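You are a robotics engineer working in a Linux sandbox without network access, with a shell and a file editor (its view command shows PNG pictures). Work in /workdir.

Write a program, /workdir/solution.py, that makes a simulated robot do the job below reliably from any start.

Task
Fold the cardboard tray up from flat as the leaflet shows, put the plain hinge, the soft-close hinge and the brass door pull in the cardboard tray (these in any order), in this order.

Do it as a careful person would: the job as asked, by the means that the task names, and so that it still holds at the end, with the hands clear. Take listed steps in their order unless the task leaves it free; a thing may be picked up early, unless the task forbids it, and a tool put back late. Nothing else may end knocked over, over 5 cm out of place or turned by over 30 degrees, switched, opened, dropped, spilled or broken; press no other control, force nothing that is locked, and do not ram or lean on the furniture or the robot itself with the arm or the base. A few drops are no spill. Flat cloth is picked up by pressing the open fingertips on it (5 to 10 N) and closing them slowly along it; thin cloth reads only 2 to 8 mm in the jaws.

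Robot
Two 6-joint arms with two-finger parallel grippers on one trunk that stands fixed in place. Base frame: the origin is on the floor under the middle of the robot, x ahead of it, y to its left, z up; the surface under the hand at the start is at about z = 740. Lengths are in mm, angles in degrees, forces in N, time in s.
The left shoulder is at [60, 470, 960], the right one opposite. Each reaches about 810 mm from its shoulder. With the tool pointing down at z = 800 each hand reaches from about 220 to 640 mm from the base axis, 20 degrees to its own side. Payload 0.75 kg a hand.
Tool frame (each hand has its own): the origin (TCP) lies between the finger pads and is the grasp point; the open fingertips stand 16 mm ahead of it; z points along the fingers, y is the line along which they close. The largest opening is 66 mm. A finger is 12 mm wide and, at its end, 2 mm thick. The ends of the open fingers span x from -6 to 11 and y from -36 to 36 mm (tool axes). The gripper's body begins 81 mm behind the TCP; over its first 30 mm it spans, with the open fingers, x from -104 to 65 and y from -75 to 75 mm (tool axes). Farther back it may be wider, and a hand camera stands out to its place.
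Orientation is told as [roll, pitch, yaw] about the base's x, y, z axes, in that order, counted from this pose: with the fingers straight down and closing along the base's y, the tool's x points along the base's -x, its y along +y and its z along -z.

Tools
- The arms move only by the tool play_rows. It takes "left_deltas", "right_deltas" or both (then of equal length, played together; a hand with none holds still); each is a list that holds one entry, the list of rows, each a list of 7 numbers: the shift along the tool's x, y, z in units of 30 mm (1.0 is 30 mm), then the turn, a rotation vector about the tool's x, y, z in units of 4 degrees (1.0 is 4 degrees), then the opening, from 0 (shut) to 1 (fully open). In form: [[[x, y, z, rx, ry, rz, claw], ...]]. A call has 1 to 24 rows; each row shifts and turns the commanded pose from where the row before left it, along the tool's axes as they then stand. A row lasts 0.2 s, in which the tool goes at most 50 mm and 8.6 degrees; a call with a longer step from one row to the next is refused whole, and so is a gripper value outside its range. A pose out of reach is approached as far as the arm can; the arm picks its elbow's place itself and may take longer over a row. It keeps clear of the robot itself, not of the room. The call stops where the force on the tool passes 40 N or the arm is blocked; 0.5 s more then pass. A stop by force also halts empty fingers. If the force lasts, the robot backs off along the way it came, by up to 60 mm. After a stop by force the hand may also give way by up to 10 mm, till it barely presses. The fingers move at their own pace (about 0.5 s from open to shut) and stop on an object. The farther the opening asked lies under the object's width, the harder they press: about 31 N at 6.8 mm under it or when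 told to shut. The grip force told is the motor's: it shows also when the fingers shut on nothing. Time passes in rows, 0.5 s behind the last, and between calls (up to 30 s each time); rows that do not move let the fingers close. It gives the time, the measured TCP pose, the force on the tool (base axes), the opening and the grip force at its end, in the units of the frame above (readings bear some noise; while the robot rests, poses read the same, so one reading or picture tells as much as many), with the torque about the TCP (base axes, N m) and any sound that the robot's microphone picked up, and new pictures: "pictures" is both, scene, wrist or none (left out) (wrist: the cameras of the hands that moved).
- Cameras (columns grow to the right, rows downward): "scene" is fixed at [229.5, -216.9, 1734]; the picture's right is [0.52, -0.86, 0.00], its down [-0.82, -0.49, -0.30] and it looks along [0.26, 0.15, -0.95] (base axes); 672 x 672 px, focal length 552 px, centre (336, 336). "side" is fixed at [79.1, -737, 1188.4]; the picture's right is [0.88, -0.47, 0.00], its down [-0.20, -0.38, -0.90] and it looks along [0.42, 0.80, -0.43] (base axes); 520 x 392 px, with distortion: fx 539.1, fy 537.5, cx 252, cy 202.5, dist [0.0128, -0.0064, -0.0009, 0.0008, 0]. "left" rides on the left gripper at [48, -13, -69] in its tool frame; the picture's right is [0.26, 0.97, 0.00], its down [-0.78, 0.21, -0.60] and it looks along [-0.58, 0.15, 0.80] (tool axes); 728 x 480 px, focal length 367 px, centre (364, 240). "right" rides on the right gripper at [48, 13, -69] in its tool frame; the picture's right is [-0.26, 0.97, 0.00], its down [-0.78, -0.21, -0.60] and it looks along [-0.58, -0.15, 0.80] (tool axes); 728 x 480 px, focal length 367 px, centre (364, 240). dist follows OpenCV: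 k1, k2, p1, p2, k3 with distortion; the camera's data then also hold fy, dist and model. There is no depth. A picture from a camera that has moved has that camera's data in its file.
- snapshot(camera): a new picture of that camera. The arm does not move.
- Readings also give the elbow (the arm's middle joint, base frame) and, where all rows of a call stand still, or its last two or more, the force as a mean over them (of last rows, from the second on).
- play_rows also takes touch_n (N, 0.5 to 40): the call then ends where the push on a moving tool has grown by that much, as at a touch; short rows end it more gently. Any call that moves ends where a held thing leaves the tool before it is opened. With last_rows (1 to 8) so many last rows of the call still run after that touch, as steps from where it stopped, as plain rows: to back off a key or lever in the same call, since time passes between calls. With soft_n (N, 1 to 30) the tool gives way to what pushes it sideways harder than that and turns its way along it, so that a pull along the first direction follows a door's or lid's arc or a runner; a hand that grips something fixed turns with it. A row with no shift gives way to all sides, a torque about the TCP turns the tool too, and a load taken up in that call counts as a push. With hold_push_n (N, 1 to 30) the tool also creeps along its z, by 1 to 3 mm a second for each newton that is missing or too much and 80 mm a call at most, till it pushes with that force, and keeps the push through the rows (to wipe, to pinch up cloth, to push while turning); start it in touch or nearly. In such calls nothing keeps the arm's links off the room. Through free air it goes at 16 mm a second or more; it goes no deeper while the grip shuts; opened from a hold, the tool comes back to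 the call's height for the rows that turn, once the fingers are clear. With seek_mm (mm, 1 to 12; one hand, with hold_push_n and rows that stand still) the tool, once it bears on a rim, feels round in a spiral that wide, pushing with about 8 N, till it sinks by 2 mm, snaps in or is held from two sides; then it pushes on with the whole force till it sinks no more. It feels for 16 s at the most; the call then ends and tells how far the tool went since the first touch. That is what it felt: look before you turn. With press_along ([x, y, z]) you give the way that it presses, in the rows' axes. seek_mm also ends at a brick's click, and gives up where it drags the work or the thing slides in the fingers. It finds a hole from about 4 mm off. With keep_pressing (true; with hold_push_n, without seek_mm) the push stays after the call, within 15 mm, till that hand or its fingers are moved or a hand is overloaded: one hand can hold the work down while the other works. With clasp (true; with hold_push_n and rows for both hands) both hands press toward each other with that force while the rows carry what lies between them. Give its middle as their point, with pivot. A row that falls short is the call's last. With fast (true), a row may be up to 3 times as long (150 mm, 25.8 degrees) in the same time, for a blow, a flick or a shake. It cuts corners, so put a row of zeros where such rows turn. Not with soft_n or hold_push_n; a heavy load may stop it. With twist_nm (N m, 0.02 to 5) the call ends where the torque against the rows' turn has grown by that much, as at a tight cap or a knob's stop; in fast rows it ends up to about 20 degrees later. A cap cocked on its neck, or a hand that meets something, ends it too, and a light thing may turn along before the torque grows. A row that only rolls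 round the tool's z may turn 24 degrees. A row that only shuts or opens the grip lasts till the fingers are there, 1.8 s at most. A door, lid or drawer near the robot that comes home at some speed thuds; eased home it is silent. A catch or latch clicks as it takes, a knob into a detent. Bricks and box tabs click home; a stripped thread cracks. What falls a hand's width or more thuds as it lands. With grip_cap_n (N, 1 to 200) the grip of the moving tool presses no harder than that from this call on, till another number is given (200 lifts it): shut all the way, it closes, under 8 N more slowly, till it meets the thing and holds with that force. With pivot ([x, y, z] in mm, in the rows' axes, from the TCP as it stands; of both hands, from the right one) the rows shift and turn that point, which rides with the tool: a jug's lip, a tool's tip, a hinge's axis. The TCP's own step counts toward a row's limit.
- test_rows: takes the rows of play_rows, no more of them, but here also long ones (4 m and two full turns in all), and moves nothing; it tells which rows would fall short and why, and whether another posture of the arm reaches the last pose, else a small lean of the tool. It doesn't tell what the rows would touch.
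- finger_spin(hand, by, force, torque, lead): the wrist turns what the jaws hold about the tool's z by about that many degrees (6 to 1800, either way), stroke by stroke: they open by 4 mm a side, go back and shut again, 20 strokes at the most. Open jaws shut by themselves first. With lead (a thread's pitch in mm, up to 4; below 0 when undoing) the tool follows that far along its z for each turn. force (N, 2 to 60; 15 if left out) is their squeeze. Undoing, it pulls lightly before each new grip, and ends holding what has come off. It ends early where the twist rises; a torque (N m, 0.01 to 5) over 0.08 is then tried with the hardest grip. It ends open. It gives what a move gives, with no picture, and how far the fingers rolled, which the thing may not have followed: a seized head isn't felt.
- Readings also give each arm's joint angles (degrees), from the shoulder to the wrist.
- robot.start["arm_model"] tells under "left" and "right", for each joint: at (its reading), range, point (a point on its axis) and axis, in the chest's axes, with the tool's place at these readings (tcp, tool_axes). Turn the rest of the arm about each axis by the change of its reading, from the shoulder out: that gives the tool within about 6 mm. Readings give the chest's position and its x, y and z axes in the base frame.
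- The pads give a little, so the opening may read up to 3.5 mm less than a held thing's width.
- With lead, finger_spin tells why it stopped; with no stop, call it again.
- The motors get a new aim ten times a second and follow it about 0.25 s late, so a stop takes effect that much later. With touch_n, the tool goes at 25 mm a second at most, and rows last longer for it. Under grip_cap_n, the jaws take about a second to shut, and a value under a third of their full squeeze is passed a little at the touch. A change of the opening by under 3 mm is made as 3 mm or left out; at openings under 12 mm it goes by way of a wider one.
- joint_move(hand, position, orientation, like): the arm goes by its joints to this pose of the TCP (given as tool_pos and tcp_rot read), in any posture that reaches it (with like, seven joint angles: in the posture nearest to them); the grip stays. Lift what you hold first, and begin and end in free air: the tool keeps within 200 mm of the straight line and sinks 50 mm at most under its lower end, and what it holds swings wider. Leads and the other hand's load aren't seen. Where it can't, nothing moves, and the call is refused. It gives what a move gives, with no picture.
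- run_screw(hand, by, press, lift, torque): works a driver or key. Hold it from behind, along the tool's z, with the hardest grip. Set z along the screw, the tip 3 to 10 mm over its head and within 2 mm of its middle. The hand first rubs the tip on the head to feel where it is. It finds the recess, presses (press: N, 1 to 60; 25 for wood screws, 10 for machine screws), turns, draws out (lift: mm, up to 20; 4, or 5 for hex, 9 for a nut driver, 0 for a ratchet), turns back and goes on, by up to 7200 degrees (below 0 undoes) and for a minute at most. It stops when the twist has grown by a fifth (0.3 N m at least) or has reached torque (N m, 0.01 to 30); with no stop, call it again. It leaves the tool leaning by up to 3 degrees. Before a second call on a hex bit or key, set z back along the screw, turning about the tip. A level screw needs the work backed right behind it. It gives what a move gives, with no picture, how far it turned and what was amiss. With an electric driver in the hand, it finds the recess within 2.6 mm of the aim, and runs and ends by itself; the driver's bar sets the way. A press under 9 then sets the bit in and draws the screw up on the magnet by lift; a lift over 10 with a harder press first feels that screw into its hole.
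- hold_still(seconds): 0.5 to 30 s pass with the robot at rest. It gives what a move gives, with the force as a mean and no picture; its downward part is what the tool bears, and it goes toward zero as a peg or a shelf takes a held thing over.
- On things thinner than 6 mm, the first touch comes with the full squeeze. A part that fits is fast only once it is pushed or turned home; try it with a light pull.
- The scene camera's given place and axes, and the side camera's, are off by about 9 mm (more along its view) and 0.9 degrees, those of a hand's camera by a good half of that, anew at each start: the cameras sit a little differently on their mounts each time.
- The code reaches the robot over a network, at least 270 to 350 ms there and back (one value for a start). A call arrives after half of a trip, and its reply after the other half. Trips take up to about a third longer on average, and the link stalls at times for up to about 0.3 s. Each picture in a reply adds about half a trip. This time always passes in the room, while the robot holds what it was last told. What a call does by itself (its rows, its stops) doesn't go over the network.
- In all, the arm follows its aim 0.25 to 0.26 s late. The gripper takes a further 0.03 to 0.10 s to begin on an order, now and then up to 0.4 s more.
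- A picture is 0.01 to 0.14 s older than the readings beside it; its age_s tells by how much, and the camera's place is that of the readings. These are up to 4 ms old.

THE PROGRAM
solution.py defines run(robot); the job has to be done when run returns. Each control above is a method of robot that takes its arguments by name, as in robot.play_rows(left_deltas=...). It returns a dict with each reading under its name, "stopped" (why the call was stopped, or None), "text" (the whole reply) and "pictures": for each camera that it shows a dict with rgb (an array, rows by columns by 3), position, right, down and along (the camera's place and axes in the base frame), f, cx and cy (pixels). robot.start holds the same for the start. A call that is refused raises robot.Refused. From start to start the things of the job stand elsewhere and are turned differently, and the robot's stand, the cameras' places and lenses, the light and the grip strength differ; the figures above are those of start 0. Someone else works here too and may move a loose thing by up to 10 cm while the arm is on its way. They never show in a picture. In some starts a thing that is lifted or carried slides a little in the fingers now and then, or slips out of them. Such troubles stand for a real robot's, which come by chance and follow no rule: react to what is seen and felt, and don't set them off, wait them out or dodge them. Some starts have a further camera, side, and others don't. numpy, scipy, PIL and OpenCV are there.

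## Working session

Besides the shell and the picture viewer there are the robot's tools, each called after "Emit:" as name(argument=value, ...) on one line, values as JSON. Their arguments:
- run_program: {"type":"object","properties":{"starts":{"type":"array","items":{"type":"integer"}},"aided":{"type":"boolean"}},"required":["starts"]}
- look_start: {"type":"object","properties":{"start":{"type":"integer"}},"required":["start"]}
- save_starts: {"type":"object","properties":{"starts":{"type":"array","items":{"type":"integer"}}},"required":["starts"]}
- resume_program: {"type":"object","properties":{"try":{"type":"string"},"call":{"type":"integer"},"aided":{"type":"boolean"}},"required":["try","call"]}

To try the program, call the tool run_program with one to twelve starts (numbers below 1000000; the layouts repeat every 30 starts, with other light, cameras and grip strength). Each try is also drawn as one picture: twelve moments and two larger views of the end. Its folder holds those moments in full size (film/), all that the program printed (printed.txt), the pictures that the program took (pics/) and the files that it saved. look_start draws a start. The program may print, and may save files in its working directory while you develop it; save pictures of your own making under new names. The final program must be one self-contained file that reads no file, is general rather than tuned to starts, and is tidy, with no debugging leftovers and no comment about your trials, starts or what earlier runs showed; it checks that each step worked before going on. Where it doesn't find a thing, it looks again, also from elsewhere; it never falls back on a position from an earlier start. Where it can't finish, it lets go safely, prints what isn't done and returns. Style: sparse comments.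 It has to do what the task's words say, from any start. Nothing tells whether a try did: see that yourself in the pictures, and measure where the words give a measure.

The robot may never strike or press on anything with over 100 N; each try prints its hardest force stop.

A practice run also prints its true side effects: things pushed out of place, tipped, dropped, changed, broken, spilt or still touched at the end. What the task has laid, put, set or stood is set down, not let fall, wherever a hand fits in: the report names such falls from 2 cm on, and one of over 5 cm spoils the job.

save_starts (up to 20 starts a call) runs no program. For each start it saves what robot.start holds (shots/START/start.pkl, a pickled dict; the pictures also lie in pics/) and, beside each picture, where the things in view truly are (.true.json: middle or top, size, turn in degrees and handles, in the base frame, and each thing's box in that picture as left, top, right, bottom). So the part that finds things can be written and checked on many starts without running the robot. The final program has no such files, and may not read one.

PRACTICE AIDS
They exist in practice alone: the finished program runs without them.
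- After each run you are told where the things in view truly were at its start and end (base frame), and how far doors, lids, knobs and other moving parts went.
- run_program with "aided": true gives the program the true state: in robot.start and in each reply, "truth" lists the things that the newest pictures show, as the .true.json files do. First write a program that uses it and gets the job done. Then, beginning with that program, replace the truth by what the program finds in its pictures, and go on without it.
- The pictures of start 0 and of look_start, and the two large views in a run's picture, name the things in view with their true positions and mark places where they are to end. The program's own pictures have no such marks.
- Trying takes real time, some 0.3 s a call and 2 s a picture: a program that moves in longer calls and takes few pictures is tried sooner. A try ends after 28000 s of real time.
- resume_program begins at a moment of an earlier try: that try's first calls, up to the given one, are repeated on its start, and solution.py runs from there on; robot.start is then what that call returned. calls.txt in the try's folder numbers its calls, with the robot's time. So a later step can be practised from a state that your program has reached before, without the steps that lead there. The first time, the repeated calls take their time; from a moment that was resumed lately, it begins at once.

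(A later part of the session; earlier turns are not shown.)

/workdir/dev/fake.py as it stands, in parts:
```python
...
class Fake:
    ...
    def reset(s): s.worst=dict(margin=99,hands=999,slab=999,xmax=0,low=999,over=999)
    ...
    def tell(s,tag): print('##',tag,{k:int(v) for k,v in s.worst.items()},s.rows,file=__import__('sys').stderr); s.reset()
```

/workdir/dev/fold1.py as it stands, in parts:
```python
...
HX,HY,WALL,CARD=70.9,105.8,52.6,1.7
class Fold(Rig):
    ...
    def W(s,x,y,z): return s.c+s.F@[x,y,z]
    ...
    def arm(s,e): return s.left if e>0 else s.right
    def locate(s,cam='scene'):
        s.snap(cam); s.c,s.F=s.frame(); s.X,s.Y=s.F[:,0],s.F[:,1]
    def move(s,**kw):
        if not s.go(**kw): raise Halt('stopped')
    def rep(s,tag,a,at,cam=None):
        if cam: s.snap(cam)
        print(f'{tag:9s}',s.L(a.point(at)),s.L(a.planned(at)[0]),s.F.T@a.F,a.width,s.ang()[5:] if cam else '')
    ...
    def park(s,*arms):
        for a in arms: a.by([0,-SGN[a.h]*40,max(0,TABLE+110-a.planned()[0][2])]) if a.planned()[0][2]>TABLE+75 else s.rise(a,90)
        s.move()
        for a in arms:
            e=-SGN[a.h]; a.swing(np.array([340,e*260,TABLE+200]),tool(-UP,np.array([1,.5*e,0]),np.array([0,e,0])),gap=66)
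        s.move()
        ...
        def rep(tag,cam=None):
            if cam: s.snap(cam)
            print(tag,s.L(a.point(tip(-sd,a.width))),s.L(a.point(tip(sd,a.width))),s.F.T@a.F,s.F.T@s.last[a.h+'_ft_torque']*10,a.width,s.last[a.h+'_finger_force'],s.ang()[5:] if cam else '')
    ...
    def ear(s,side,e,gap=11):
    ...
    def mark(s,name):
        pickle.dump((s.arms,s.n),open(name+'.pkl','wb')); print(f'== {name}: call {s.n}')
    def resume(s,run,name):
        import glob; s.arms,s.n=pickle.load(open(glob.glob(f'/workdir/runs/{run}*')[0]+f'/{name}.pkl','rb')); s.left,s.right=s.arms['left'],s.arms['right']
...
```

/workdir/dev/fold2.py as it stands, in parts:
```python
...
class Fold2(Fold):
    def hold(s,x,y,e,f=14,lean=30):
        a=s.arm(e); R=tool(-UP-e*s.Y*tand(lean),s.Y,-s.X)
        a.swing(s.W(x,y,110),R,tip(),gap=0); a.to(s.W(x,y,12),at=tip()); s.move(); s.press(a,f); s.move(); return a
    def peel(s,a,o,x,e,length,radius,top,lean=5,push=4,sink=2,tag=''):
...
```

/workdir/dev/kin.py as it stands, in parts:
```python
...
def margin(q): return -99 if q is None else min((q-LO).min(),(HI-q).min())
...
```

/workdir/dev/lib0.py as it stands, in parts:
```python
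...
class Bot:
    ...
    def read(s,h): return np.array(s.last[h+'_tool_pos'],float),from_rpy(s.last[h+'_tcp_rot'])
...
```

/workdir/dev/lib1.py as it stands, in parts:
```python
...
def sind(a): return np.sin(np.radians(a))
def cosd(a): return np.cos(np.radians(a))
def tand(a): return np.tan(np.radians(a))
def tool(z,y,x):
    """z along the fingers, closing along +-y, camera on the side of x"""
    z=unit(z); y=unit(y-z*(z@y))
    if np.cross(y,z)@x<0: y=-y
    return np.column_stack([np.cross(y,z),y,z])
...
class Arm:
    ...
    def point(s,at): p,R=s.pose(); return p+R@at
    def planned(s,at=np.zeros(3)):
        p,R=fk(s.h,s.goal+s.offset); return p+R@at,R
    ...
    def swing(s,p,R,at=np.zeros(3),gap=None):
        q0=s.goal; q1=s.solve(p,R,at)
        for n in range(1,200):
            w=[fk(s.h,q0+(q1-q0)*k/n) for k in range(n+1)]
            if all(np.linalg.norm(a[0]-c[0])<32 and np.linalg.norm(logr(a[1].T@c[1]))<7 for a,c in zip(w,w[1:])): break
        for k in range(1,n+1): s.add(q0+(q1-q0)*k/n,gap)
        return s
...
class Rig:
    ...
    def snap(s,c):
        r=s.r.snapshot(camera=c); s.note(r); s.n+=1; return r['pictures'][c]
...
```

```bash
cd /workdir/dev; cat > f2.py <<'EOF'
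from fold2 import *; from fake import *
import itertools
def check(h,side,e,tray,skew,p0,p1,cam,gu,gd,verbose=False):
    c=np.array([tray[0],tray[1],740.]); F=Rz(tray[2]); X,Y=F[:,0],F[:,1]; n=X*side; m=Y*e; q=None; W=dict(margin=99,low=999,slab=999,wall=999,xmax=0,step=0); Rp=None
    for t in np.arange(0,149,4):
        phi=np.interp(t,[0,30,84,100,148],[p0,p0,0,-10,p1])
        u=n*cosd(t)+UP*sind(t); w=UP*cosd(t)-n*sind(t); d=m*cosd(phi)+w*sind(phi)
        G=c+F@[side*HX,e*103.4,.85]+u*gu+d*gd; R=tool(-d*cosd(skew)-u*sind(skew),w*cosd(phi)-m*sind(phi),cam*(u*cosd(skew)-d*sind(skew)))
        p=G-R@tip(); q1=ik(h,p,R,q)
        if q1 is None: return None
        if q is not None: W['step']=max(W['step'],np.abs(q1-q).max())
        q=q1; A=p+CL@R.T; B=(A-c)@F
        W['margin']=min(W['margin'],margin(q)); W['low']=min(W['low'],B[:,2].min()); W['slab']=min(W['slab'],np.hypot(np.maximum(A[:,0]-190,0),np.maximum(A[:,2]-833,0)).min())
        W['wall']=min(W['wall'],np.linalg.norm(np.maximum(np.c_[np.abs(B[:,0]*side+73)-5,np.abs(B[:,1])-171,B[:,2]-54],0),axis=1).min()); W['xmax']=max(W['xmax'],(A[:,0]-.35*(A[:,2]-740)).max())
        if verbose: print(t,int(phi),q,int(B[:,2].min()))
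    return {k:int(v) for k,v in W.items()}
if __name__=='__main__':
  for h,side,e in (('left',-1,1),('right',1,-1),('left',1,1),('right',-1,-1)):
    for skew,p0,p1 in ((35,50,-32),(42,55,-35),(50,65,-40)):
        for cam in (1,-1): print(h,side,skew,cam,check(h,side,e,(402,0,-10),skew,p0,p1,cam,30,44))
EOF
python3 f2.py
```

```text
left -1 35 1 {'margin': 0, 'low': -4, 'slab': 21, 'wall': 42, 'xmax': 458, 'step': 20}
left -1 35 -1 {'margin': -128, 'low': 17, 'slab': 0, 'wall': 45, 'xmax': 477, 'step': 20}
left -1 42 1 {'margin': -136, 'low': 13, 'slab': 10, 'wall': 37, 'xmax': 462, 'step': 44}
left -1 42 -1 {'margin': -138, 'low': 18, 'slab': 0, 'wall': 34, 'xmax': 481, 'step': 43}
left -1 50 1 {'margin': -172, 'low': 25, 'slab': 1, 'wall': 34, 'xmax': 464, 'step': 48}
left -1 50 -1 {'margin': 7, 'low': 12, 'slab': 0, 'wall': 24, 'xmax': 484, 'step': 49}
right 1 35 1 {'margin': -230, 'low': -4, 'slab': 129, 'wall': 42, 'xmax': 564, 'step': 11}
right 1 35 -1 {'margin': -51, 'low': 17, 'slab': 104, 'wall': 45, 'xmax': 615, 'step': 11}
right 1 42 1 {'margin': -242, 'low': 13, 'slab': 123, 'wall': 37, 'xmax': 590, 'step': 14}
right 1 42 -1 {'margin': -64, 'low': 18, 'slab': 98, 'wall': 34, 'xmax': 626, 'step': 14}
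right 1 50 1 None
right 1 50 -1 None
left 1 35 1 None
left 1 35 -1 None
left 1 42 1 None
left 1 42 -1 None
left 1 50 1 None
left 1 50 -1 None
right -1 35 1 {'margin': -99, 'low': -4, 'slab': 0, 'wall': 42, 'xmax': 376, 'step': 40}
right -1 35 -1 {'margin': -120, 'low': 17, 'slab': 0, 'wall': 45, 'xmax': 406, 'step': 38}
right -1 42 1 {'margin': -43, 'low': 13, 'slab': 0, 'wall': 37, 'xmax': 382, 'step': 23}
right -1 42 -1 {'margin': 38, 'low': 18, 'slab': 0, 'wall': 34, 'xmax': 415, 'step': 17}
right -1 50 1 {'margin': -4, 'low': 25, 'slab': 0, 'wall': 34, 'xmax': 390, 'step': 54}
right -1 50 -1 {'margin': -3, 'low': 12, 'slab': 0, 'wall': 24, 'xmax': 427, 'step': 51}
```

```bash
cd /workdir/dev; python3 - <<'EOF' | awk 'NR%3==1'
from f2 import *
print(check('left',-1,1,(402,0,-10),35,50,-32,-1,30,44,True))
print(check('right',1,-1,(402,0,-10),35,50,-32,-1,30,44,True))
EOF
```

```text
0 50 [ 49.9  26.3 141.9 176.8  39.3  56.5] 19
12 50 [ 44.9  21.8 136.4 151.   22.5  82.9] 47
24 50 [ 40.3  21.3 128.6  94.7  18.7 141.1] 74
36 44 [ 34.8  24.3 122.6  74.2  29.8 166.6] 72
48 33 [ 29.4  28.6 120.2  77.2  40.2 172.9] 49
60 22 [ 25.9  32.2 119.2  81.1  47.1 181. ] 30
72 11 [ 24.1  34.4 119.8  85.7  50.8 190.5] 18
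84 0 [ 23.7  34.8 121.5  90.2  51.4 201.9] 18
96 -7 [ 23.9  34.7 120.6  88.1  51.1 218.3] 20
108 -13 [ 24.1  34.6 118.   82.6  51.  237.1] 21
120 -19 [ 24.4  35.2 114.   75.1  52.1 257.2] 26
132 -24 [ 24.7  36.5 108.7  66.9  54.9 277.5] 35
144 -30 [ 25.1  39.  101.9  59.   59.9 297.2] 40
0 50 [19.9 61.7 56.3 48.2 85.   2.1] 19
12 50 [22.  51.5 71.2 45.5 71.1 -5.7] 47
24 50 [ 24.7  43.   83.9  44.4  56.8 -12.1] 74
36 44 [ 25.9  37.2  96.   52.5  43.7 -29.9] 72
48 33 [ 24.6  35.6 104.6  71.5  38.6 -63.3] 49
60 22 [ 23.   36.5 108.9  86.2  40.4 -94.1] 30
72 11 [  21.4   38.3  109.7   91.7   44.5 -116.8] 18
84 0 [  20.3   39.8  108.3   90.4   47.5 -132.7] 18
96 -7 [  20.8   39.   109.2   91.1   46.2 -147. ] 20
108 -13 [  22.2   37.3  111.2   93.5   42.7 -161.3] 21
120 -19 [  24.4   35.2  114.1   98.5   37.9 -176.8] 26
132 -24 [  27.3   33.   117.2  106.7   32.4 -194.5] 35
144 -30 [  31.    31.1  120.4  121.3   27.  -217.1] 40
```

```bash
cd /workdir; cat >> dev/fold2.py <<'EOF'
    def unpress(s,a):
        p=a.point(tip()); a.to(p,at=tip(),force=-UP*8,press=True,n=3); a.to(p+UP*12,at=tip(),n=4)
    def flatten(s,a,side,e,t=27):
        n=s.X*side; m=s.Y*e; u=n*cosd(t)+UP*sind(t); w=UP*cosd(t)-n*sind(t)
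        P=s.W(side*HX,e*103.4,.85)+u*22+m*50; R=tool(-UP-m*tand(15),s.X,m)
        a.to(P+UP*60,at=tip()); a.swing(P+w*45,R,tip(),gap=0); a.to(P+w*18,at=tip()); s.move()
        a.to(P-w*1.5,at=tip(),step=5); a.to(P-w*1.5,at=tip(),n=8); s.move(learn=False); s.rep('flat',a,tip(),a.h)
        a.to(P+w*20,at=tip(),step=8); a.by(UP*45); s.move(); s.rep('free',a,tip(),a.h)
    def wall(s,side,e,o=None,peak=148,wait=8,lean=18):
        a=s.arm(e); n=s.X*side; y=e*65
        R=tool(-UP-n*tand(lean)-e*s.Y*tand(20 if side>0 else 10),s.X,s.Y*e); at=tip(np.sign(R[:,1]@n))
        pt=lambda u,z:s.W(side*(HX+u),y,z)
        if o: s.unpress(o); o.by(UP*70); s.move()
        o=s.hold(-side*15,-e*65,-e,lean=20)
        a.swing(pt(60,75),R,at,gap=66); a.to(pt(58,12),at=at); s.move()
        def arc(t):
            k=12; f=lean+5
            if t<90-f: u,z=WALL*cosd(t)-k*sind(f),WALL*sind(t)-k*cosd(f)
            else: u,z=(WALL-k)*cosd(t),(WALL-k)*sind(t)
            out=n*sind(t)-UP*cosd(t)
            return pt(u,z+.85)+out*.85,-out*1.8*np.interp(t,[26,40],[0,1])
        for t in np.linspace(26,peak,21):
            p,f=arc(t); a.to(p,at=at,force=f,step=8)
            if s.verbose and min(abs(t-v) for v in (87,111,130))<3: s.move(); s.rep(f'arc {t:.0f}',a,at,a.h)
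        s.move(); s.rep('peak',a,at,a.h)
        s.r.hold_still(seconds=wait); s.n+=1; s.rep('held',a,at,a.h)
        for t in np.linspace(peak,70,6): a.to(arc(t)[0],at=at)
        a.by(UP*60); s.move(); s.unpress(o); s.move(); s.rep('free',a,at,a.h); s.park(a,o)
EOF
cat > solution.py <<'EOF'
import sys,os; sys.path.insert(0,'/workdir/dev')
from fold2 import *
def run(robot):
    b=Fold2(robot); b.resume('030','set1'); b.locate()
    for side,e in ((-1,1),(1,-1)):
        a=b.arm(e); o=b.hold(side*55,-e*20,-e); a.swing(b.W(side*90,e*150,120),tool(-UP-e*b.Y*tand(15),b.X,e*b.Y),tip(),gap=0)
        b.flatten(a,side,e)
        b.wall(side,e,o); b.locate(); b.mark(f'wall{side}')
EOF
```

```text
(no output)
```

Emit:
resume_program(try="runs/030_start18", call=65, aided=true)

```text
start 18: the program ran to its end; ended at 239 s after 55 calls; force stops 0; side effects: none; picture: runs/032_start18/film.png
truly, at the start (base frame, mm): cardboard tray middle [444.0, -6.0, 741.0], turned -80.0 degrees; plain hinge middle [343.0, -306.0, 750.0], turned -1.0 degrees; cardboard tray inside top [448.0, -5.0, 742.0], turned -80.0 degrees; soft-close hinge middle [554.0, -272.0, 754.0], turned -169.0 degrees; brass door pull middle [368.0, 429.0, 754.0], turned -5.0 degrees; cardboard tray right front ear middle [374.0, -156.0, 741.0], turned to 0.0 degrees (shut 90.0, open 0.0); cardboard tray right outer wall middle [467.0, -136.0, 741.0], turned to 0.0 degrees (shut 90.0, open 0.0); cardboard tray right wall top middle [472.0, -164.0, 741.0], turned to 0.0 degrees (shut 90.0, open 0.0); cardboard tray left front ear middle [326.0, 110.0, 741.0], turned to 0.0 degrees (shut 90.0, open 0.0); cardboard tray right inner wall middle [477.0, -191.0, 741.0], turned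 to 0.0 degrees (shut 90.0, open 0.0); cardboard tray left outer wall middle [421.0, 124.0, 741.0], turned to 0.0 degrees (shut 90.0, open 0.0); cardboard tray left wall top middle [416.0, 152.0, 741.0], turned to 0.0 degrees (shut 90.0, open 0.0); cardboard tray front wall middle [349.0, -23.0, 741.0], turned to 0.0 degrees (shut 90.0, open 0.0); cardboard tray left inner wall middle [411.0, 179.0, 741.0], turned to 0.0 degrees (shut 90.0, open 0.0); cardboard tray right back ear middle [562.0, -122.0, 741.0], turned to 0.0 degrees (shut 90.0, open 0.0); cardboard tray left back ear middle [515.0, 144.0, 741.0], turned to 0.0 degrees (shut 90.0, open 0.0)
truly, at the end (base frame, mm): cardboard tray middle [405.0, 6.0, 741.0], turned -102.0 degrees; plain hinge middle [343.0, -306.0, 750.0], turned -1.0 degrees; cardboard tray inside top [409.0, 5.0, 742.0], turned -102.0 degrees; soft-close hinge middle [554.0, -272.0, 754.0], turned -169.0 degrees; brass door pull middle [368.0, 429.0, 754.0], turned -5.0 degrees; cardboard tray left front ear middle [362.0, 154.0, 765.0], turned to -1.7 degrees (shut 90.0, open 0.0); cardboard tray right inner wall middle [366.0, -178.0, 741.0], turned to 0.5 degrees (shut 90.0, open 0.0); cardboard tray right wall top middle [371.0, -150.0, 741.0], turned to -0.0 degrees (shut 90.0, open 0.0); cardboard tray right front ear middle [305.0, -110.0, 765.0], turned to -0.1 degrees (shut 90.0, open 0.0); cardboard tray left inner wall middle [445.0, 190.0, 741.0], turned to 0.4 degrees (shut 90.0, open 0.0); cardboard tray right back ear middle [449.0, -141.0, 765.0], turned to 0.2 degrees (shut 90.0, open 0.0); cardboard tray left wall top middle [439.0, 163.0, 741.0], turned to -0.2 degrees (shut 90.0, open 0.0); cardboard tray right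 outer wall middle [377.0, -123.0, 741.0], turned to 0.0 degrees (shut 90.0, open 0.0); cardboard tray left outer wall middle [433.0, 135.0, 741.0], turned to 0.2 degrees (shut 90.0, open 0.0); cardboard tray left back ear middle [506.0, 123.0, 765.0], turned to -0.4 degrees (shut 90.0, open 0.0); cardboard tray front wall middle [334.0, 22.0, 767.0], turned to 85.1 degrees (shut 90.0, open 0.0)
truly, parts that move: cardboard tray right front ear turns from 90 (shut) to 0 (open) degrees: 0 at the start, -12.9 to 0 on the way, -0.1 at the end; cardboard tray right outer wall turns from 90 (shut) to 0 (open) degrees: 0 at the start, -0.7 to 0.6 on the way, 0 at the end; cardboard tray right wall top turns from 90 (shut) to 0 (open) degrees: 0 at the start, 0 to 0.2 on the way, -0 at the end; cardboard tray left front ear turns from 90 (shut) to 0 (open) degrees: 0 at the start, -15.2 to 20.6 on the way, -1.7 at the end; cardboard tray right inner wall turns from 90 (shut) to 0 (open) degrees: 0 at the start, 0 to 0.5 on the way, 0.5 at the end; cardboard tray left outer wall turns from 90 (shut) to 0 (open) degrees: 0 at the start, -0.7 to 0.6 on the way, 0.2 at the end; cardboard tray left wall top turns from 90 (shut) to 0 (open) degrees: 0 at the start, -0.2 to 0.5 on the way, -0.2 at the end; cardboard tray front wall turns from 90 (shut) to 0 (open) degrees: 0 at the start, 0 to 144 on the way, 85.1 at the end
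flat      [-88.7 152.9  10.3] [-91.2 153.4   9.5] [ 2.2 -0.   4.1] 0.0 [406.0, 4.0, 741.0] -100.0 bw=27.7 fw=19.6 lfe=-0.9 lwt=0.5 rbe=20.7
free      [-80.  152.5  74. ] [-81.4 153.4  73.7] [-1.  -0.4 -5.5] 0.0 [406.0, 4.0, 741.0] -100.0 bw=27.7 fw=21.5 lfe=7.0 lwt=0.5 rbe=20.7
arc 87    [-73.2  66.5  40.3] [-73.9  65.   41.3] [-9.2  6.6  3. ] 65.9 [408.0, 4.0, 741.0] -102.0 bw=27.7 fw=80.7 lfe=7.2 lwt=0.4 rbe=20.7
arc 111   [-56.8  65.9  40.2] [-56.9  65.   39. ] [-10.1   6.4   4.5] 65.9 [408.0, 4.0, 741.0] -102.0 bw=27.7 fw=105.0 lfe=7.1 liw=0.6 low=-0.7 rbe=20.7
arc 130   [-44.8  65.8  32.9] [-45.6  65.   32.6] [-8.4  4.7  4.3] 65.9 [408.0, 4.0, 741.0] -102.0 bw=27.6 fw=124.0 lfe=0.9 liw=0.4 rbe=20.7 row=0.6
peak      [-36.4  65.6  25.5] [-36.9  65.   23.1] [-9.7  6.6  7.4] 65.9 [408.0, 4.0, 741.0] -102.0 bw=27.6 fw=141.9 lfe=-6.9 liw=0.4 rbe=20.7 rfe=-7.1 row=0.3
held      [-36.4  65.6  25.5] [-36.9  65.   23.1] [-9.7  6.6  7.4] 65.9 [409.0, 4.0, 741.0] -102.0 bw=27.6 fw=144.0 lfe=-15.2 liw=0.4 rbe=20.7 rfe=-12.9 row=0.3
free      [-86.3  65.   98.3] [-85.6  65.   98.7] [ 1.  -1.2 -5.7] 65.9 [408.0, 3.0, 741.0] -102.0 bw=27.6 fw=85.3 lfe=-1.7 liw=0.4 rbe=20.6
== wall-1: call 93
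flat      [  90.5 -149.9   10.3] [  91.2 -153.4    9.5] [-5.8 -5.1  3.7] 0.0 [408.0, 2.0, 741.0] -102.0 bw=19.6 fw=85.3 lfe=-1.7 liw=0.4 rbe=-0.9
free      [  79.7 -153.7   70.1] [  81.4 -153.4   73.7] [ 0.2 -1.1 -5.9] 0.0 [408.0, 2.0, 741.0] -102.0 bw=20.4 fw=85.3 lfe=-1.7 liw=0.4 rbe=6.8
arc 87    [ 75.5 -65.6  40.4] [ 73.9 -65.   41.3] [13.  10.3 -3.5] 65.9 [407.0, 5.0, 741.0] -102.0 bw=83.1 fw=85.2 lfe=-1.7 liw=0.4 rbe=7.0
arc 111   [ 61.1 -65.5  39.8] [ 56.9 -65.   39. ] [11.9  9.5 -1.7] 65.9 [407.0, 5.0, 741.0] -102.0 bw=105.0 fw=85.2 lfe=-1.7 liw=0.4 rbe=6.9 row=-0.7
arc 130   [ 49.6 -65.9  36. ] [ 45.6 -65.   32.6] [ 9.   6.1 -1.4] 65.9 [406.0, 4.0, 741.0] -102.0 bw=122.2 fw=85.2 lfe=-1.7 liw=0.4 low=0.6 rbe=1.0
peak      [ 41.6 -65.3  28. ] [ 36.9 -65.   23.1] [7.4 3.4 5.5] 65.5 [406.0, 4.0, 741.0] -102.0 bw=139.6 fw=85.2 lbe=-3.7 lfe=-1.7 liw=0.4 rbe=-3.2
held      [ 41.6 -65.3  28. ] [ 36.9 -65.   23.1] [7.4 3.4 5.5] 65.5 [406.0, 4.0, 741.0] -102.0 bw=141.2 fw=85.2 lbe=-7.3 lfe=-1.7 liw=0.4 rbe=-8.3
free      [ 85.1 -63.9  96.1] [ 85.6 -65.   98.7] [ 4.4  5.1 -5. ] 65.9 [405.0, 6.0, 741.0] -102.0 bw=83.6 fw=85.1 lbe=-0.4 lfe=-1.7 liw=0.4
== wall1: call 120
```

```bash
cd /workdir; cat > solution.py <<'EOF'
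import sys,os; sys.path.insert(0,'/workdir/dev')
from fold2 import *
def run(robot):
    b=Fold2(robot); b.resume('032','wall1'); b.locate()
    for e in (1,-1):
        a=b.arm(e); o=b.hold(0,-e*50,-e,lean=15)
        for side in (-1,1): b.ear(side,e)
        b.unpress(o); b.park(a,o); b.locate(); b.mark(f'ears{e}')
EOF
```

```text
(no output)
```

Emit:
resume_program(try="runs/032_start18", call=120, aided=true)

```text
start 18: the program crashed; ended at 256 s after 11 calls; force stops 0; side effects: fittings is still touched; fittings left front ear is still touched; picture: runs/033_start18/film.png
truly, at the start (base frame, mm): cardboard tray middle [444.0, -6.0, 741.0], turned -80.0 degrees; plain hinge middle [343.0, -306.0, 750.0], turned -1.0 degrees; cardboard tray inside top [448.0, -5.0, 742.0], turned -80.0 degrees; soft-close hinge middle [554.0, -272.0, 754.0], turned -169.0 degrees; brass door pull middle [368.0, 429.0, 754.0], turned -5.0 degrees; cardboard tray right front ear middle [374.0, -156.0, 741.0], turned to 0.0 degrees (shut 90.0, open 0.0); cardboard tray right outer wall middle [467.0, -136.0, 741.0], turned to 0.0 degrees (shut 90.0, open 0.0); cardboard tray right wall top middle [472.0, -164.0, 741.0], turned to 0.0 degrees (shut 90.0, open 0.0); cardboard tray left front ear middle [326.0, 110.0, 741.0], turned to 0.0 degrees (shut 90.0, open 0.0); cardboard tray right inner wall middle [477.0, -191.0, 741.0], turned to 0.0 degrees (shut 90.0, open 0.0); cardboard tray left outer wall middle [421.0, 124.0, 741.0], turned to 0.0 degrees (shut 90.0, open 0.0); cardboard tray left wall top middle [416.0, 152.0, 741.0], turned to 0.0 degrees (shut 90.0, open 0.0); cardboard tray front wall middle [349.0, -23.0, 741.0], turned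 to 0.0 degrees (shut 90.0, open 0.0); cardboard tray left inner wall middle [411.0, 179.0, 741.0], turned to 0.0 degrees (shut 90.0, open 0.0); cardboard tray right back ear middle [562.0, -122.0, 741.0], turned to 0.0 degrees (shut 90.0, open 0.0); cardboard tray left back ear middle [515.0, 144.0, 741.0], turned to 0.0 degrees (shut 90.0, open 0.0)
truly, at the end (base frame, mm): cardboard tray middle [421.0, -8.0, 744.0], turned -106.0 degrees; plain hinge middle [343.0, -306.0, 750.0], turned -1.0 degrees; cardboard tray inside top [425.0, -10.0, 745.0], turned -106.0 degrees; soft-close hinge middle [554.0, -272.0, 754.0], turned -169.0 degrees; brass door pull middle [368.0, 429.0, 754.0], turned -5.0 degrees; cardboard tray left front ear middle [408.0, 133.0, 766.0], turned to 19.9 degrees (shut 90.0, open 0.0); cardboard tray left outer wall middle [457.0, 118.0, 744.0], turned to -8.4 degrees (shut 90.0, open 0.0); cardboard tray right outer wall middle [385.0, -135.0, 741.0], turned to 1.7 degrees (shut 90.0, open 0.0); cardboard tray left wall top middle [465.0, 145.0, 741.0], turned to 3.1 degrees (shut 90.0, open 0.0); cardboard tray front wall middle [363.0, 7.0, 768.0], turned to 114.8 degrees (shut 90.0, open 0.0); cardboard tray back wall middle [492.0, -29.0, 770.0], turned to 83.5 degrees (shut 90.0, open 0.0); cardboard tray left inner wall middle [472.0, 172.0, 741.0], turned to 3.7 degrees (shut 90.0, open 0.0); cardboard tray right front ear middle [325.0, -122.0, 763.0], turned to -1.6 degrees (shut 90.0, open 0.0); cardboard tray right wall top middle [378.0, -163.0, 741.0], turned to 1.4 degrees (shut 90.0, open 0.0); cardboard tray right back ear middle [455.0, -159.0, 765.0], turned to 0.2 degrees (shut 90.0, open 0.0); cardboard tray right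 inner wall middle [370.0, -189.0, 742.0], turned to 0.5 degrees (shut 90.0, open 0.0)
truly, parts that move: cardboard tray right front ear turns from 90 (shut) to 0 (open) degrees: 0 at the start, -12.9 to 0 on the way, -1.6 at the end; cardboard tray right outer wall turns from 90 (shut) to 0 (open) degrees: 0 at the start, -0.7 to 1.9 on the way, 1.7 at the end; cardboard tray right wall top turns from 90 (shut) to 0 (open) degrees: 0 at the start, 0 to 2.1 on the way, 1.4 at the end; cardboard tray left front ear turns from 90 (shut) to 0 (open) degrees: 0 at the start, -15.2 to 20.6 on the way, 19.9 at the end; cardboard tray right inner wall turns from 90 (shut) to 0 (open) degrees: 0 at the start, 0 to 0.5 on the way, 0.5 at the end; cardboard tray left outer wall turns from 90 (shut) to 0 (open) degrees: 0 at the start, -10 to 0.6 on the way, -8.4 at the end; cardboard tray left wall top turns from 90 (shut) to 0 (open) degrees: 0 at the start, -0.2 to 3.5 on the way, 3.1 at the end; cardboard tray front wall turns from 90 (shut) to 0 (open) degrees: 0 at the start, 0 to 144 on the way, 114.8 at the end
ear 2     [-74.6 134.9  26.8] [-72.9 135.4  27. ] [-7.1  2.9  2.6] 24.1 [406.0, 6.0, 741.0] -102.0 bw=83.6 fw=90.9 lbe=-0.4 lfe=11.7 liw=0.4 riw=0.5
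ear -29   [-38.2 131.6  26.4] [-41.9 111.4  27. ] [-15.   15.5   9.5] 48.5 [413.0, 2.0, 744.0] -105.0 bw=83.5 fw=116.0 lbe=-0.4 lfe=20.0 liw=4.5 low=-8.8 lwt=2.7 rfe=-1.2 riw=0.5 row=1.7 rwt=2.1
ear -24   [-24.  126.9  26. ] [-46.9  84.4  27. ] [-17.1  27.5  16.7] 35.1 [421.0, -6.0, 745.0] -106.0 bw=83.5 fw=118.4 lbe=-0.4 lfe=20.4 liw=4.8 low=-10.0 lwt=3.5 rfe=-2.0 riw=0.5 row=1.9 rwt=1.6
STOP stopped in row 4 (left hand): the arm was blocked (hand on something outside); the command
Traceback (most recent call last):
  File "solution.py", line 7, in run
    for side in (-1,1): b.ear(side,e)
                        ~~~~~^^^^^^^^
  File "/workdir/dev/fold1.py", line 97, in ear
    put(2.5-gap,-28,2.5); s.move(); s.rep('pinch',a,tip(-sd,a.gap),a.h)
                          ~~~~~~^^
  File "/workdir/dev/fold1.py", line 12, in move
    if not s.go(**kw): raise Halt('stopped')
                       ^^^^^^^^^^^^^^^^^^^^^
lib1.Halt: stopped
```

```bash
cd /workdir; cat >> dev/fold2.py <<'EOF'
    def ear(s,side,e,peak=157,wait=7,t=86,cam=1):
        a=s.arm(e); n=s.X*side; m=s.Y*e; u=n*cosd(t)+UP*sind(t); w=UP*cosd(t)-n*sind(t)
        def pose(phi):
            d=m*cosd(phi)+w*sind(phi); nu=w*cosd(phi)-m*sind(phi)
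            return s.W(side*HX,e*103.4,.85)+u*32+d*48,tool(-u,nu,d*cam),nu
        G,R,_=pose(0); a.swing(G+UP*55,R,tip(),gap=40); s.move(); a.to(G,at=tip(),step=15); s.move()
        for g in (25,10,0,0,0): a.to(G,at=tip(),gap=g)
        s.move(); s.rep('pinch',a,tip(),a.h)
        for phi in np.linspace(0,peak,28)[1:]:
            G,R,nu=pose(phi); a.to(G,R,tip(),force=nu*.4)
            if s.verbose and min(abs(phi-v) for v in (45,90,130))<3: s.move(); s.rep(f'ear {phi:.0f}',a,tip(),a.h)
        s.move(); s.rep('peak',a,tip(),a.h); s.r.hold_still(seconds=wait); s.n+=1
        for phi in np.linspace(peak,92,12)[1:]: G,R,nu=pose(phi); a.to(G,R,tip())
        a.to(G,at=tip(),gap=24,n=3); a.by(UP*55); s.move(); s.rep('free',a,tip(),a.h)
EOF
cat > dev/f1.py <<'EOF'
from fold2 import *; from fake import *
for tray in [(402,0,-12),(402,0,-3)]:
  for cam in (1,-1):
    r=Fake(tray=tray); b=Fold2(r); b.locate(); b.park(b.left,b.right); r.reset()
    for e in (1,-1):
      o=b.hold(0,-e*70,-e,lean=20)
      for side in (-1,1):
        try: b.ear(side,e,cam=cam); r.tell(f'ear {cam} {e} {side}')
        except Halt as x: print(cam,e,side,x,file=__import__('sys').stderr); b.arm(e).way=[]; b.arm(e).goal=b.arm(e).qr.copy()
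      b.unpress(o); b.park(b.left,b.right); r.reset()
EOF
cd dev; python3 f1.py >/dev/null
```

```text
1 1 -1 left cannot reach [382.8  79.6 775.4] [  51.5   39.8   82.7   -3.1   54.5 -176.7]
## ear 1 1 1 {'margin': 1, 'hands': 27, 'slab': 79, 'xmax': 549, 'low': 48, 'over': 48} 128
## ear 1 -1 -1 {'margin': 0, 'hands': 33, 'slab': 32, 'xmax': 507, 'low': 46, 'over': 47} 226
## ear 1 -1 1 {'margin': 16, 'hands': 29, 'slab': 101, 'xmax': 507, 'low': 46, 'over': 47} 292
## ear -1 1 -1 {'margin': 28, 'hands': 9, 'slab': 85, 'xmax': 456, 'low': 48, 'over': 48} 106
-1 1 1 left cannot reach [460.5 119.2 775.6] [ 40.4  49.2  64.1   2.   70.2 175.8]
## ear -1 -1 -1 {'margin': 12, 'hands': 8, 'slab': 29, 'xmax': 507, 'low': 47, 'over': 48} 268
-1 -1 1 right cannot reach [ 417.1 -149.2  774.7] [ 40.5  38.9  84.6   3.7  59.1 175.4]
1 1 -1 left cannot reach [363.5  69.  774.9] [  54.2   39.6   83.2   -3.8   54.8 -176.2]
## ear 1 1 1 {'margin': 8, 'hands': 28, 'slab': 64, 'xmax': 522, 'low': 48, 'over': 48} 139
1 -1 -1 right cannot reach [348.8 -58.6 774.4] [  56.4   39.9   82.8   -4.2   55.4 -179.5]
## ear 1 -1 1 {'margin': 12, 'hands': 29, 'slab': 51, 'xmax': 509, 'low': 47, 'over': 47} 287
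## ear -1 1 -1 {'margin': 26, 'hands': 8, 'slab': 65, 'xmax': 475, 'low': 48, 'over': 48} 106
-1 1 1 left cannot reach [444.1 130.7 775.4] [ 40.4  45.   72.5   2.7  65.7 178.6]
## ear -1 -1 -1 {'margin': 25, 'hands': 6, 'slab': 50, 'xmax': 488, 'low': 48, 'over': 48} 270
-1 -1 1 right cannot reach [ 433.2 -138.3  775.2] [ 40.4  42.4  77.6   3.1  63.  178.5]
```

```bash
cd /workdir; cat > dev/f1.py <<'EOF'
from fold2 import *; from fake import *
for tray in [(402,0,-12),(402,0,-3)]:
    r=Fake(tray=tray); b=Fold2(r); b.locate(); b.park(b.left,b.right); r.reset()
    for e in (1,-1):
      o=b.hold(0,-e*85,-e,lean=22)
      for side in (-1,1):
        b.ear(side,e,cam=side); r.tell(f'ear {e} {side}')
      b.unpress(o); b.park(b.left,b.right); r.reset()
EOF
cd dev; python3 f1.py >/dev/null; cd ..
cat > solution.py <<'EOF'
import sys,os; sys.path.insert(0,'/workdir/dev')
from fold2 import *
def run(robot):
    b=Fold2(robot); b.resume('032','wall1'); b.locate()
    for e in (1,-1):
        a=b.arm(e); o=b.hold(0,-e*85,-e,lean=22)
        for side in (-1,1): b.ear(side,e,cam=side)
        b.unpress(o); b.park(a,o); b.locate(); b.mark(f'ears{e}')
EOF
```

```text
## ear 1 -1 {'margin': 28, 'hands': 21, 'slab': 85, 'xmax': 452, 'low': 47, 'over': 47} 106
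## ear 1 1 {'margin': 1, 'hands': 44, 'slab': 111, 'xmax': 549, 'low': 47, 'over': 47} 171
## ear -1 -1 {'margin': 12, 'hands': 18, 'slab': 29, 'xmax': 511, 'low': 45, 'over': 45} 287
## ear -1 1 {'margin': 16, 'hands': 46, 'slab': 122, 'xmax': 511, 'low': 45, 'over': 45} 352
## ear 1 -1 {'margin': 28, 'hands': 20, 'slab': 65, 'xmax': 474, 'low': 46, 'over': 46} 106
## ear 1 1 {'margin': 8, 'hands': 45, 'slab': 136, 'xmax': 522, 'low': 46, 'over': 46} 171
## ear -1 -1 {'margin': 26, 'hands': 18, 'slab': 50, 'xmax': 490, 'low': 45, 'over': 46} 286
## ear -1 1 {'margin': 12, 'hands': 46, 'slab': 134, 'xmax': 509, 'low': 45, 'over': 46} 351
```

Emit:
resume_program(try="runs/032_start18", call=120, aided=true)

```text
start 18: the program ran to its end; ended at 392 s after 71 calls; force stops 0; side effects: none; picture: runs/034_start18/film.png
truly, at the start (base frame, mm): cardboard tray middle [444.0, -6.0, 741.0], turned -80.0 degrees; plain hinge middle [343.0, -306.0, 750.0], turned -1.0 degrees; cardboard tray inside top [448.0, -5.0, 742.0], turned -80.0 degrees; soft-close hinge middle [554.0, -272.0, 754.0], turned -169.0 degrees; brass door pull middle [368.0, 429.0, 754.0], turned -5.0 degrees; cardboard tray right front ear middle [374.0, -156.0, 741.0], turned to 0.0 degrees (shut 90.0, open 0.0); cardboard tray right outer wall middle [467.0, -136.0, 741.0], turned to 0.0 degrees (shut 90.0, open 0.0); cardboard tray right wall top middle [472.0, -164.0, 741.0], turned to 0.0 degrees (shut 90.0, open 0.0); cardboard tray left front ear middle [326.0, 110.0, 741.0], turned to 0.0 degrees (shut 90.0, open 0.0); cardboard tray right inner wall middle [477.0, -191.0, 741.0], turned to 0.0 degrees (shut 90.0, open 0.0); cardboard tray left outer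 wall middle [421.0, 124.0, 741.0], turned to 0.0 degrees (shut 90.0, open 0.0); cardboard tray left wall top middle [416.0, 152.0, 741.0], turned to 0.0 degrees (shut 90.0, open 0.0); cardboard tray front wall middle [349.0, -23.0, 741.0], turned to 0.0 degrees (shut 90.0, open 0.0); cardboard tray left inner wall middle [411.0, 179.0, 741.0], turned to 0.0 degrees (shut 90.0, open 0.0); cardboard tray right back ear middle [562.0, -122.0, 741.0], turned to 0.0 degrees (shut 90.0, open 0.0); cardboard tray left back ear middle [515.0, 144.0, 741.0], turned to 0.0 degrees (shut 90.0, open 0.0)
truly, at the end (base frame, mm): cardboard tray middle [403.0, 7.0, 741.0], turned -100.0 degrees; plain hinge middle [343.0, -306.0, 750.0], turned -1.0 degrees; cardboard tray inside top [407.0, 7.0, 742.0], turned -100.0 degrees; soft-close hinge middle [554.0, -272.0, 754.0], turned -169.0 degrees; brass door pull middle [368.0, 429.0, 754.0], turned -5.0 degrees; cardboard tray right inner wall middle [370.0, -178.0, 742.0], turned to 0.4 degrees (shut 90.0, open 0.0); cardboard tray left front ear middle [381.0, 125.0, 768.0], turned to 75.0 degrees (shut 90.0, open 0.0); cardboard tray left inner wall middle [436.0, 193.0, 742.0], turned to 0.3 degrees (shut 90.0, open 0.0); cardboard tray right wall top middle [375.0, -150.0, 741.0], turned to -0.0 degrees (shut 90.0, open 0.0); cardboard tray left wall top middle [431.0, 165.0, 742.0], turned to -0.2 degrees (shut 90.0, open 0.0); cardboard tray right front ear middle [344.0, -85.0, 768.0], turned to 93.5 degrees (shut 90.0, open 0.0); cardboard tray right outer wall middle [380.0, -123.0, 741.0], turned to 0.4 degrees (shut 90.0, open 0.0); cardboard tray left outer wall middle [426.0, 137.0, 741.0], turned to 0.6 degrees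 (shut 90.0, open 0.0); cardboard tray right back ear middle [427.0, -100.0, 769.0], turned to 94.0 degrees (shut 90.0, open 0.0); cardboard tray left back ear middle [465.0, 110.0, 769.0], turned to 74.5 degrees (shut 90.0, open 0.0); cardboard tray front wall middle [331.0, 20.0, 767.0], turned to 85.5 degrees (shut 90.0, open 0.0)
truly, parts that move: cardboard tray right front ear turns from 90 (shut) to 0 (open) degrees: 0 at the start, -0.1 to 157.6 on the way, 93.5 at the end; cardboard tray right outer wall turns from 90 (shut) to 0 (open) degrees: 0 at the start, 0 to 1 on the way, 0.4 at the end; cardboard tray right wall top turns from 90 (shut) to 0 (open) degrees: 0 at the start, 0 to 0 on the way, -0 at the end; cardboard tray left front ear turns from 90 (shut) to 0 (open) degrees: 0 at the start, -1.7 to 156.8 on the way, 75 at the end; cardboard tray right inner wall turns from 90 (shut) to 0 (open) degrees: 0 at the start, 0 to 0.5 on the way, 0.4 at the end; cardboard tray left outer wall turns from 90 (shut) to 0 (open) degrees: 0 at the start, 0 to 0.7 on the way, 0.6 at the end; cardboard tray left wall top turns from 90 (shut) to 0 (open) degrees: 0 at the start, -0.2 to 0 on the way, -0.2 at the end; cardboard tray front wall turns from 90 (shut) to 0 (open) degrees: 0 at the start, 0 to 88.3 on the way, 85.5 at the end
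, 742.0] -101.0 bw=85.7 fw=85.6 lbe=155.1 lfe=93.1 liw=0.3 riw=0.5 row=1.0
free      [ 22.6 102.7  87.3] [ 25.3 101.7  91.1] [ 0.8  0.9 -4.9] 23.7 [405.0, 8.0, 741.0] -101.0 bw=83.9 fw=85.5 lbe=92.4 lfe=93.1 liw=0.3 riw=0.4 row=0.9
== ears1: call 156
pinch     [ -73.1 -151.8   30.8] [ -73.1 -151.4   32.8] [0.6 0.6 2.4] 0.7 [407.0, 12.0, 741.0] -102.0 bw=85.8 fw=85.1 lbe=70.4 lfe=67.1 liw=0.3 rbe=0.3 rfe=1.0 riw=0.4 row=0.6
ear 47    [ -35.5 -136.8   35.1] [ -38.4 -136.4   35.2] [-1.7 -5.3 -0.8] 0.7 [407.0, 12.0, 741.0] -102.0 bw=85.8 fw=84.8 lbe=70.4 lfe=67.1 liw=0.3 low=0.6 rbe=0.3 rfe=44.4 riw=0.4 row=0.6
ear 87    [ -19.9 -104.5   36.9] [ -25.3 -105.7   36.1] [-1.7 -3.7 -1.7] 1.5 [406.0, 11.0, 741.0] -102.0 bw=85.8 fw=83.9 lbe=70.4 lfe=66.8 liw=0.3 low=0.6 rbe=0.3 rfe=82.9 riw=0.4 row=0.6
ear 128   [-33.7 -70.2  36.9] [-35.4 -73.9  35.4] [-0.6 -0.6 -1.2] 1.5 [402.0, 7.0, 741.0] -103.0 bw=84.4 fw=82.3 lbe=70.1 lfe=66.1 liw=0.3 low=0.6 rbe=0.3 rfe=125.0 riw=0.4 row=0.6
peak      [-55.6 -53.7  33.7] [-54.4 -59.2  34.1] [-1.1 -2.2 -2. ] 1.5 [402.0, 5.0, 741.0] -101.0 bw=84.3 fw=81.5 lbe=69.9 lfe=66.2 liw=0.3 low=0.6 rbe=0.3 rfe=156.7 riw=0.4 row=0.5
free      [ -23.2 -105.7   88.4] [ -25.3 -101.7   91.1] [-0.5 -1.2 -5.2] 24.1 [402.0, 5.0, 741.0] -101.0 bw=84.2 fw=85.4 lbe=69.9 lfe=67.6 liw=0.3 low=0.6 rbe=0.3 rfe=93.6 riw=0.4 row=0.5
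pinch     [  72.  -151.7   31.2] [  73.1 -151.4   32.8] [2.4 2.6 6.4] 0.7 [402.0, 5.0, 741.0] -101.0 bw=85.5 fw=85.4 lbe=70.2 lfe=67.6 liw=0.3 low=0.6 rbe=-0.9 rfe=93.6 riw=0.4 row=0.5
ear 47    [  37.4 -137.1   33.6] [  38.4 -136.4   35.2] [ 2.5  2.3 -4.6] 0.7 [402.0, 5.0, 741.0] -101.0 bw=85.5 fw=85.4 lbe=70.3 lfe=67.6 liw=0.3 low=0.6 rbe=46.9 rfe=93.5 riw=0.4 row=0.5
ear 87    [  25.  -106.9   35.2] [  25.3 -105.7   36.1] [ -7.8 -12.2  -0.8] 0.7 [402.0, 5.0, 741.0] -101.0 bw=85.5 fw=85.5 lbe=70.5 lfe=67.9 liw=0.3 low=0.7 rbe=87.2 rfe=93.5 riw=0.4 row=0.5
ear 128   [ 36.  -75.5  34.3] [ 35.4 -73.9  35.4] [ -9.3 -13.7   0.7] 0.7 [402.0, 5.0, 741.0] -101.0 bw=85.6 fw=85.5 lbe=70.3 lfe=67.8 liw=0.3 low=0.7 rbe=128.4 rfe=93.5 riw=0.4 row=0.5
peak      [ 56.8 -59.9  32.4] [ 54.4 -59.2  34.1] [-11.1 -14.7   0.4] 0.7 [404.0, 6.0, 741.0] -101.0 bw=86.0 fw=85.5 lbe=70.3 lfe=68.0 liw=0.3 low=0.7 rbe=158.0 rfe=93.5 riw=0.4 row=0.5
free      [  24.6 -102.9   86.1] [  25.3 -101.7   91.1] [ 0.2 -0.4 -5.3] 23.7 [404.0, 6.0, 741.0] -100.0 bw=86.2 fw=85.4 lbe=70.4 lfe=68.0 liw=0.3 low=0.7 rbe=94.0 rfe=93.5 riw=0.4 row=0.5
== ears-1: call 191
```

```bash
cd /workdir; cat >> dev/fold2.py <<'EOF'
    def chain(s,t,bend,r):
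        """(Y,z) of the inner wall's outer face r from its crease, and the inward normal there."""
        d=lambda a:np.array([cosd(a),sind(a)])
        return np.array([HY,.85])+52*d(t)+4.8*d(t+bend/2)+r*d(t+bend)-.85*d(t+bend+90),d(t+bend+90)
    def rear(s,e,x=0,lean=28):
        a=s.arm(e); m=s.Y*e; R=tool(-UP-m*tand(lean),s.Y,-s.X); at=tip(np.sign(R[:,1]@m)); P=lambda v:s.W(x,e*v[0],v[1])
        a.to(P((226,30)),R,at,gap=66); a.to(P((224,5)),at=at,step=10); s.move(); s.rep('low',a,at)
        a.to(P((207,4)),at=at,step=6)
        for t,bend in ((3,15),(20,28),(45,35),(70,38),(90,40),(90,60),(90,80),(90,100),(90,115)):
            p,nu=s.chain(t,bend,38); a.to(P(p),at=at,force=(m*nu[0]+UP*nu[1])*(.5 if bend<50 else 1.1),step=8)
            if s.verbose and (t in (20,70) or bend in (60,100)): s.move(); s.rep(f'{t} {bend}',a,at,a.h)
        s.move(); s.r.hold_still(seconds=4); s.n+=1; s.rep('peak',a,at,a.h)
        for t,bend in ((90,90),(88,62),(70,58),(45,55),(30,50)): a.to(P(s.chain(t,bend,38)[0]),at=at,step=15)
        a.by(m*15+UP*75); s.move(); s.rep('free',a,at,a.h)
    def tuck(s,e,x=0,r=34):
        a=s.arm(e); m=s.Y*e; P=lambda v:s.W(x,e*v[0],v[1])
        def put(v,lean,gap,f=np.zeros(3),step=8):
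            R=tool(-UP-m*tand(lean),s.Y,-s.X); sd=-np.sign(R[:,1]@m); a.to(P(v),R,tip(sd,gap),gap=gap,force=f,step=step); return tip(sd,gap)
        put((175,135),25,66,step=30); at=put((165,75),25,66,step=20); s.move(); s.rep('behind',a,at)
        for t,bend in ((50,55),(70,55),(90,58),(90,75),(90,90),(90,100),(90,110),(90,120),(90,130),(90,140),(90,150),(90,160),(90,170),(90,180)):
            p,nu=s.chain(t,bend,r); lean=min(25,max(0,180-bend-10))
            gap=min(66,(HY+.85-p[0])/cosd(lean)+np.interp(bend,[60,100],[16,0])) if t==90 else 66
            at=put(p,lean,gap,(m*nu[0]*(bend<90)+UP*nu[1])*1.1)
            if s.verbose and bend in (75,100,130,160,180): s.move(); s.rep(f'{t} {bend}',a,at,a.h)
        for k in range(3): a.to(a.planned(tip())[0],at=tip(),gap=0)
        s.move(); s.rep('shut',a,tip(),a.h)
        a.to(a.planned(tip())[0],at=tip(),gap=30,n=3); a.by(UP*70); s.move(); s.rep('free',a,tip(),a.h)
EOF
python3 - <<'EOF'
p='/workdir/dev/fold2.py'; t=open(p).read()
t=t.replace("a.swing(s.W(x,y,110),R,tip(),gap=0)","a.swing(s.W(x,y,120),R,tip(),gap=0)")
open(p,'w').write(t)
EOF
cat > dev/f1.py <<'EOF'
from fold2 import *; from fake import *
for tray in [(402,0,-12),(402,0,-3)]:
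    r=Fake(tray=tray); b=Fold2(r); b.locate(); b.park(b.left,b.right); r.reset()
    for e in (1,-1):
      a=b.arm(e); o=b.hold(0,-e*55,-e,lean=20)
      b.peel(a,o,0,e,213.6,53.4,55,5,4.5,1); r.tell('peel'); b.rear(e); r.tell('rear'); b.tuck(e); r.tell('tuck')
      b.unpress(o); b.park(b.left,b.right); r.reset()
EOF
cd dev; python3 f1.py >/dev/null; cd ..
cat > solution.py <<'EOF'
import sys,os; sys.path.insert(0,'/workdir/dev')
from fold2 import *
def run(robot):
    b=Fold2(robot); b.resume('034','ears1'); b.locate(); e=1
    a=b.arm(e); o=b.hold(0,-e*55,-e,lean=20)
    b.peel(a,o,0,e,213.6,53.4,55,5,4.5,1); b.locate(a.h); print(b.ang()); b.mark('peeled')
    b.rear(e); b.mark('reared'); b.snap('side'); b.tuck(e)
    b.unpress(o); b.park(a,o); b.locate(); print(b.ang()); b.mark(f'end{e}'); b.snap('side')
EOF
```

```text
## peel {'margin': 27, 'hands': 71, 'slab': 113, 'xmax': 519, 'low': 47, 'over': 47} 99
## rear {'margin': 27, 'hands': 67, 'slab': 119, 'xmax': 530, 'low': 47, 'over': 47} 155
## tuck {'margin': 22, 'hands': 51, 'slab': 119, 'xmax': 513, 'low': 47, 'over': 47} 200
## peel {'margin': 20, 'hands': 86, 'slab': 95, 'xmax': 504, 'low': 45, 'over': 46} 308
## rear {'margin': 34, 'hands': 67, 'slab': 91, 'xmax': 504, 'low': 45, 'over': 46} 364
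## tuck {'margin': 27, 'hands': 51, 'slab': 90, 'xmax': 504, 'low': 45, 'over': 46} 409
## peel {'margin': 25, 'hands': 80, 'slab': 130, 'xmax': 487, 'low': 47, 'over': 47} 99
## rear {'margin': 30, 'hands': 67, 'slab': 138, 'xmax': 493, 'low': 47, 'over': 47} 155
## tuck {'margin': 25, 'hands': 51, 'slab': 138, 'xmax': 484, 'low': 47, 'over': 47} 200
## peel {'margin': 23, 'hands': 85, 'slab': 120, 'xmax': 488, 'low': 46, 'over': 46} 308
## rear {'margin': 32, 'hands': 67, 'slab': 131, 'xmax': 488, 'low': 46, 'over': 46} 364
## tuck {'margin': 26, 'hands': 51, 'slab': 129, 'xmax': 488, 'low': 46, 'over': 46} 409
```

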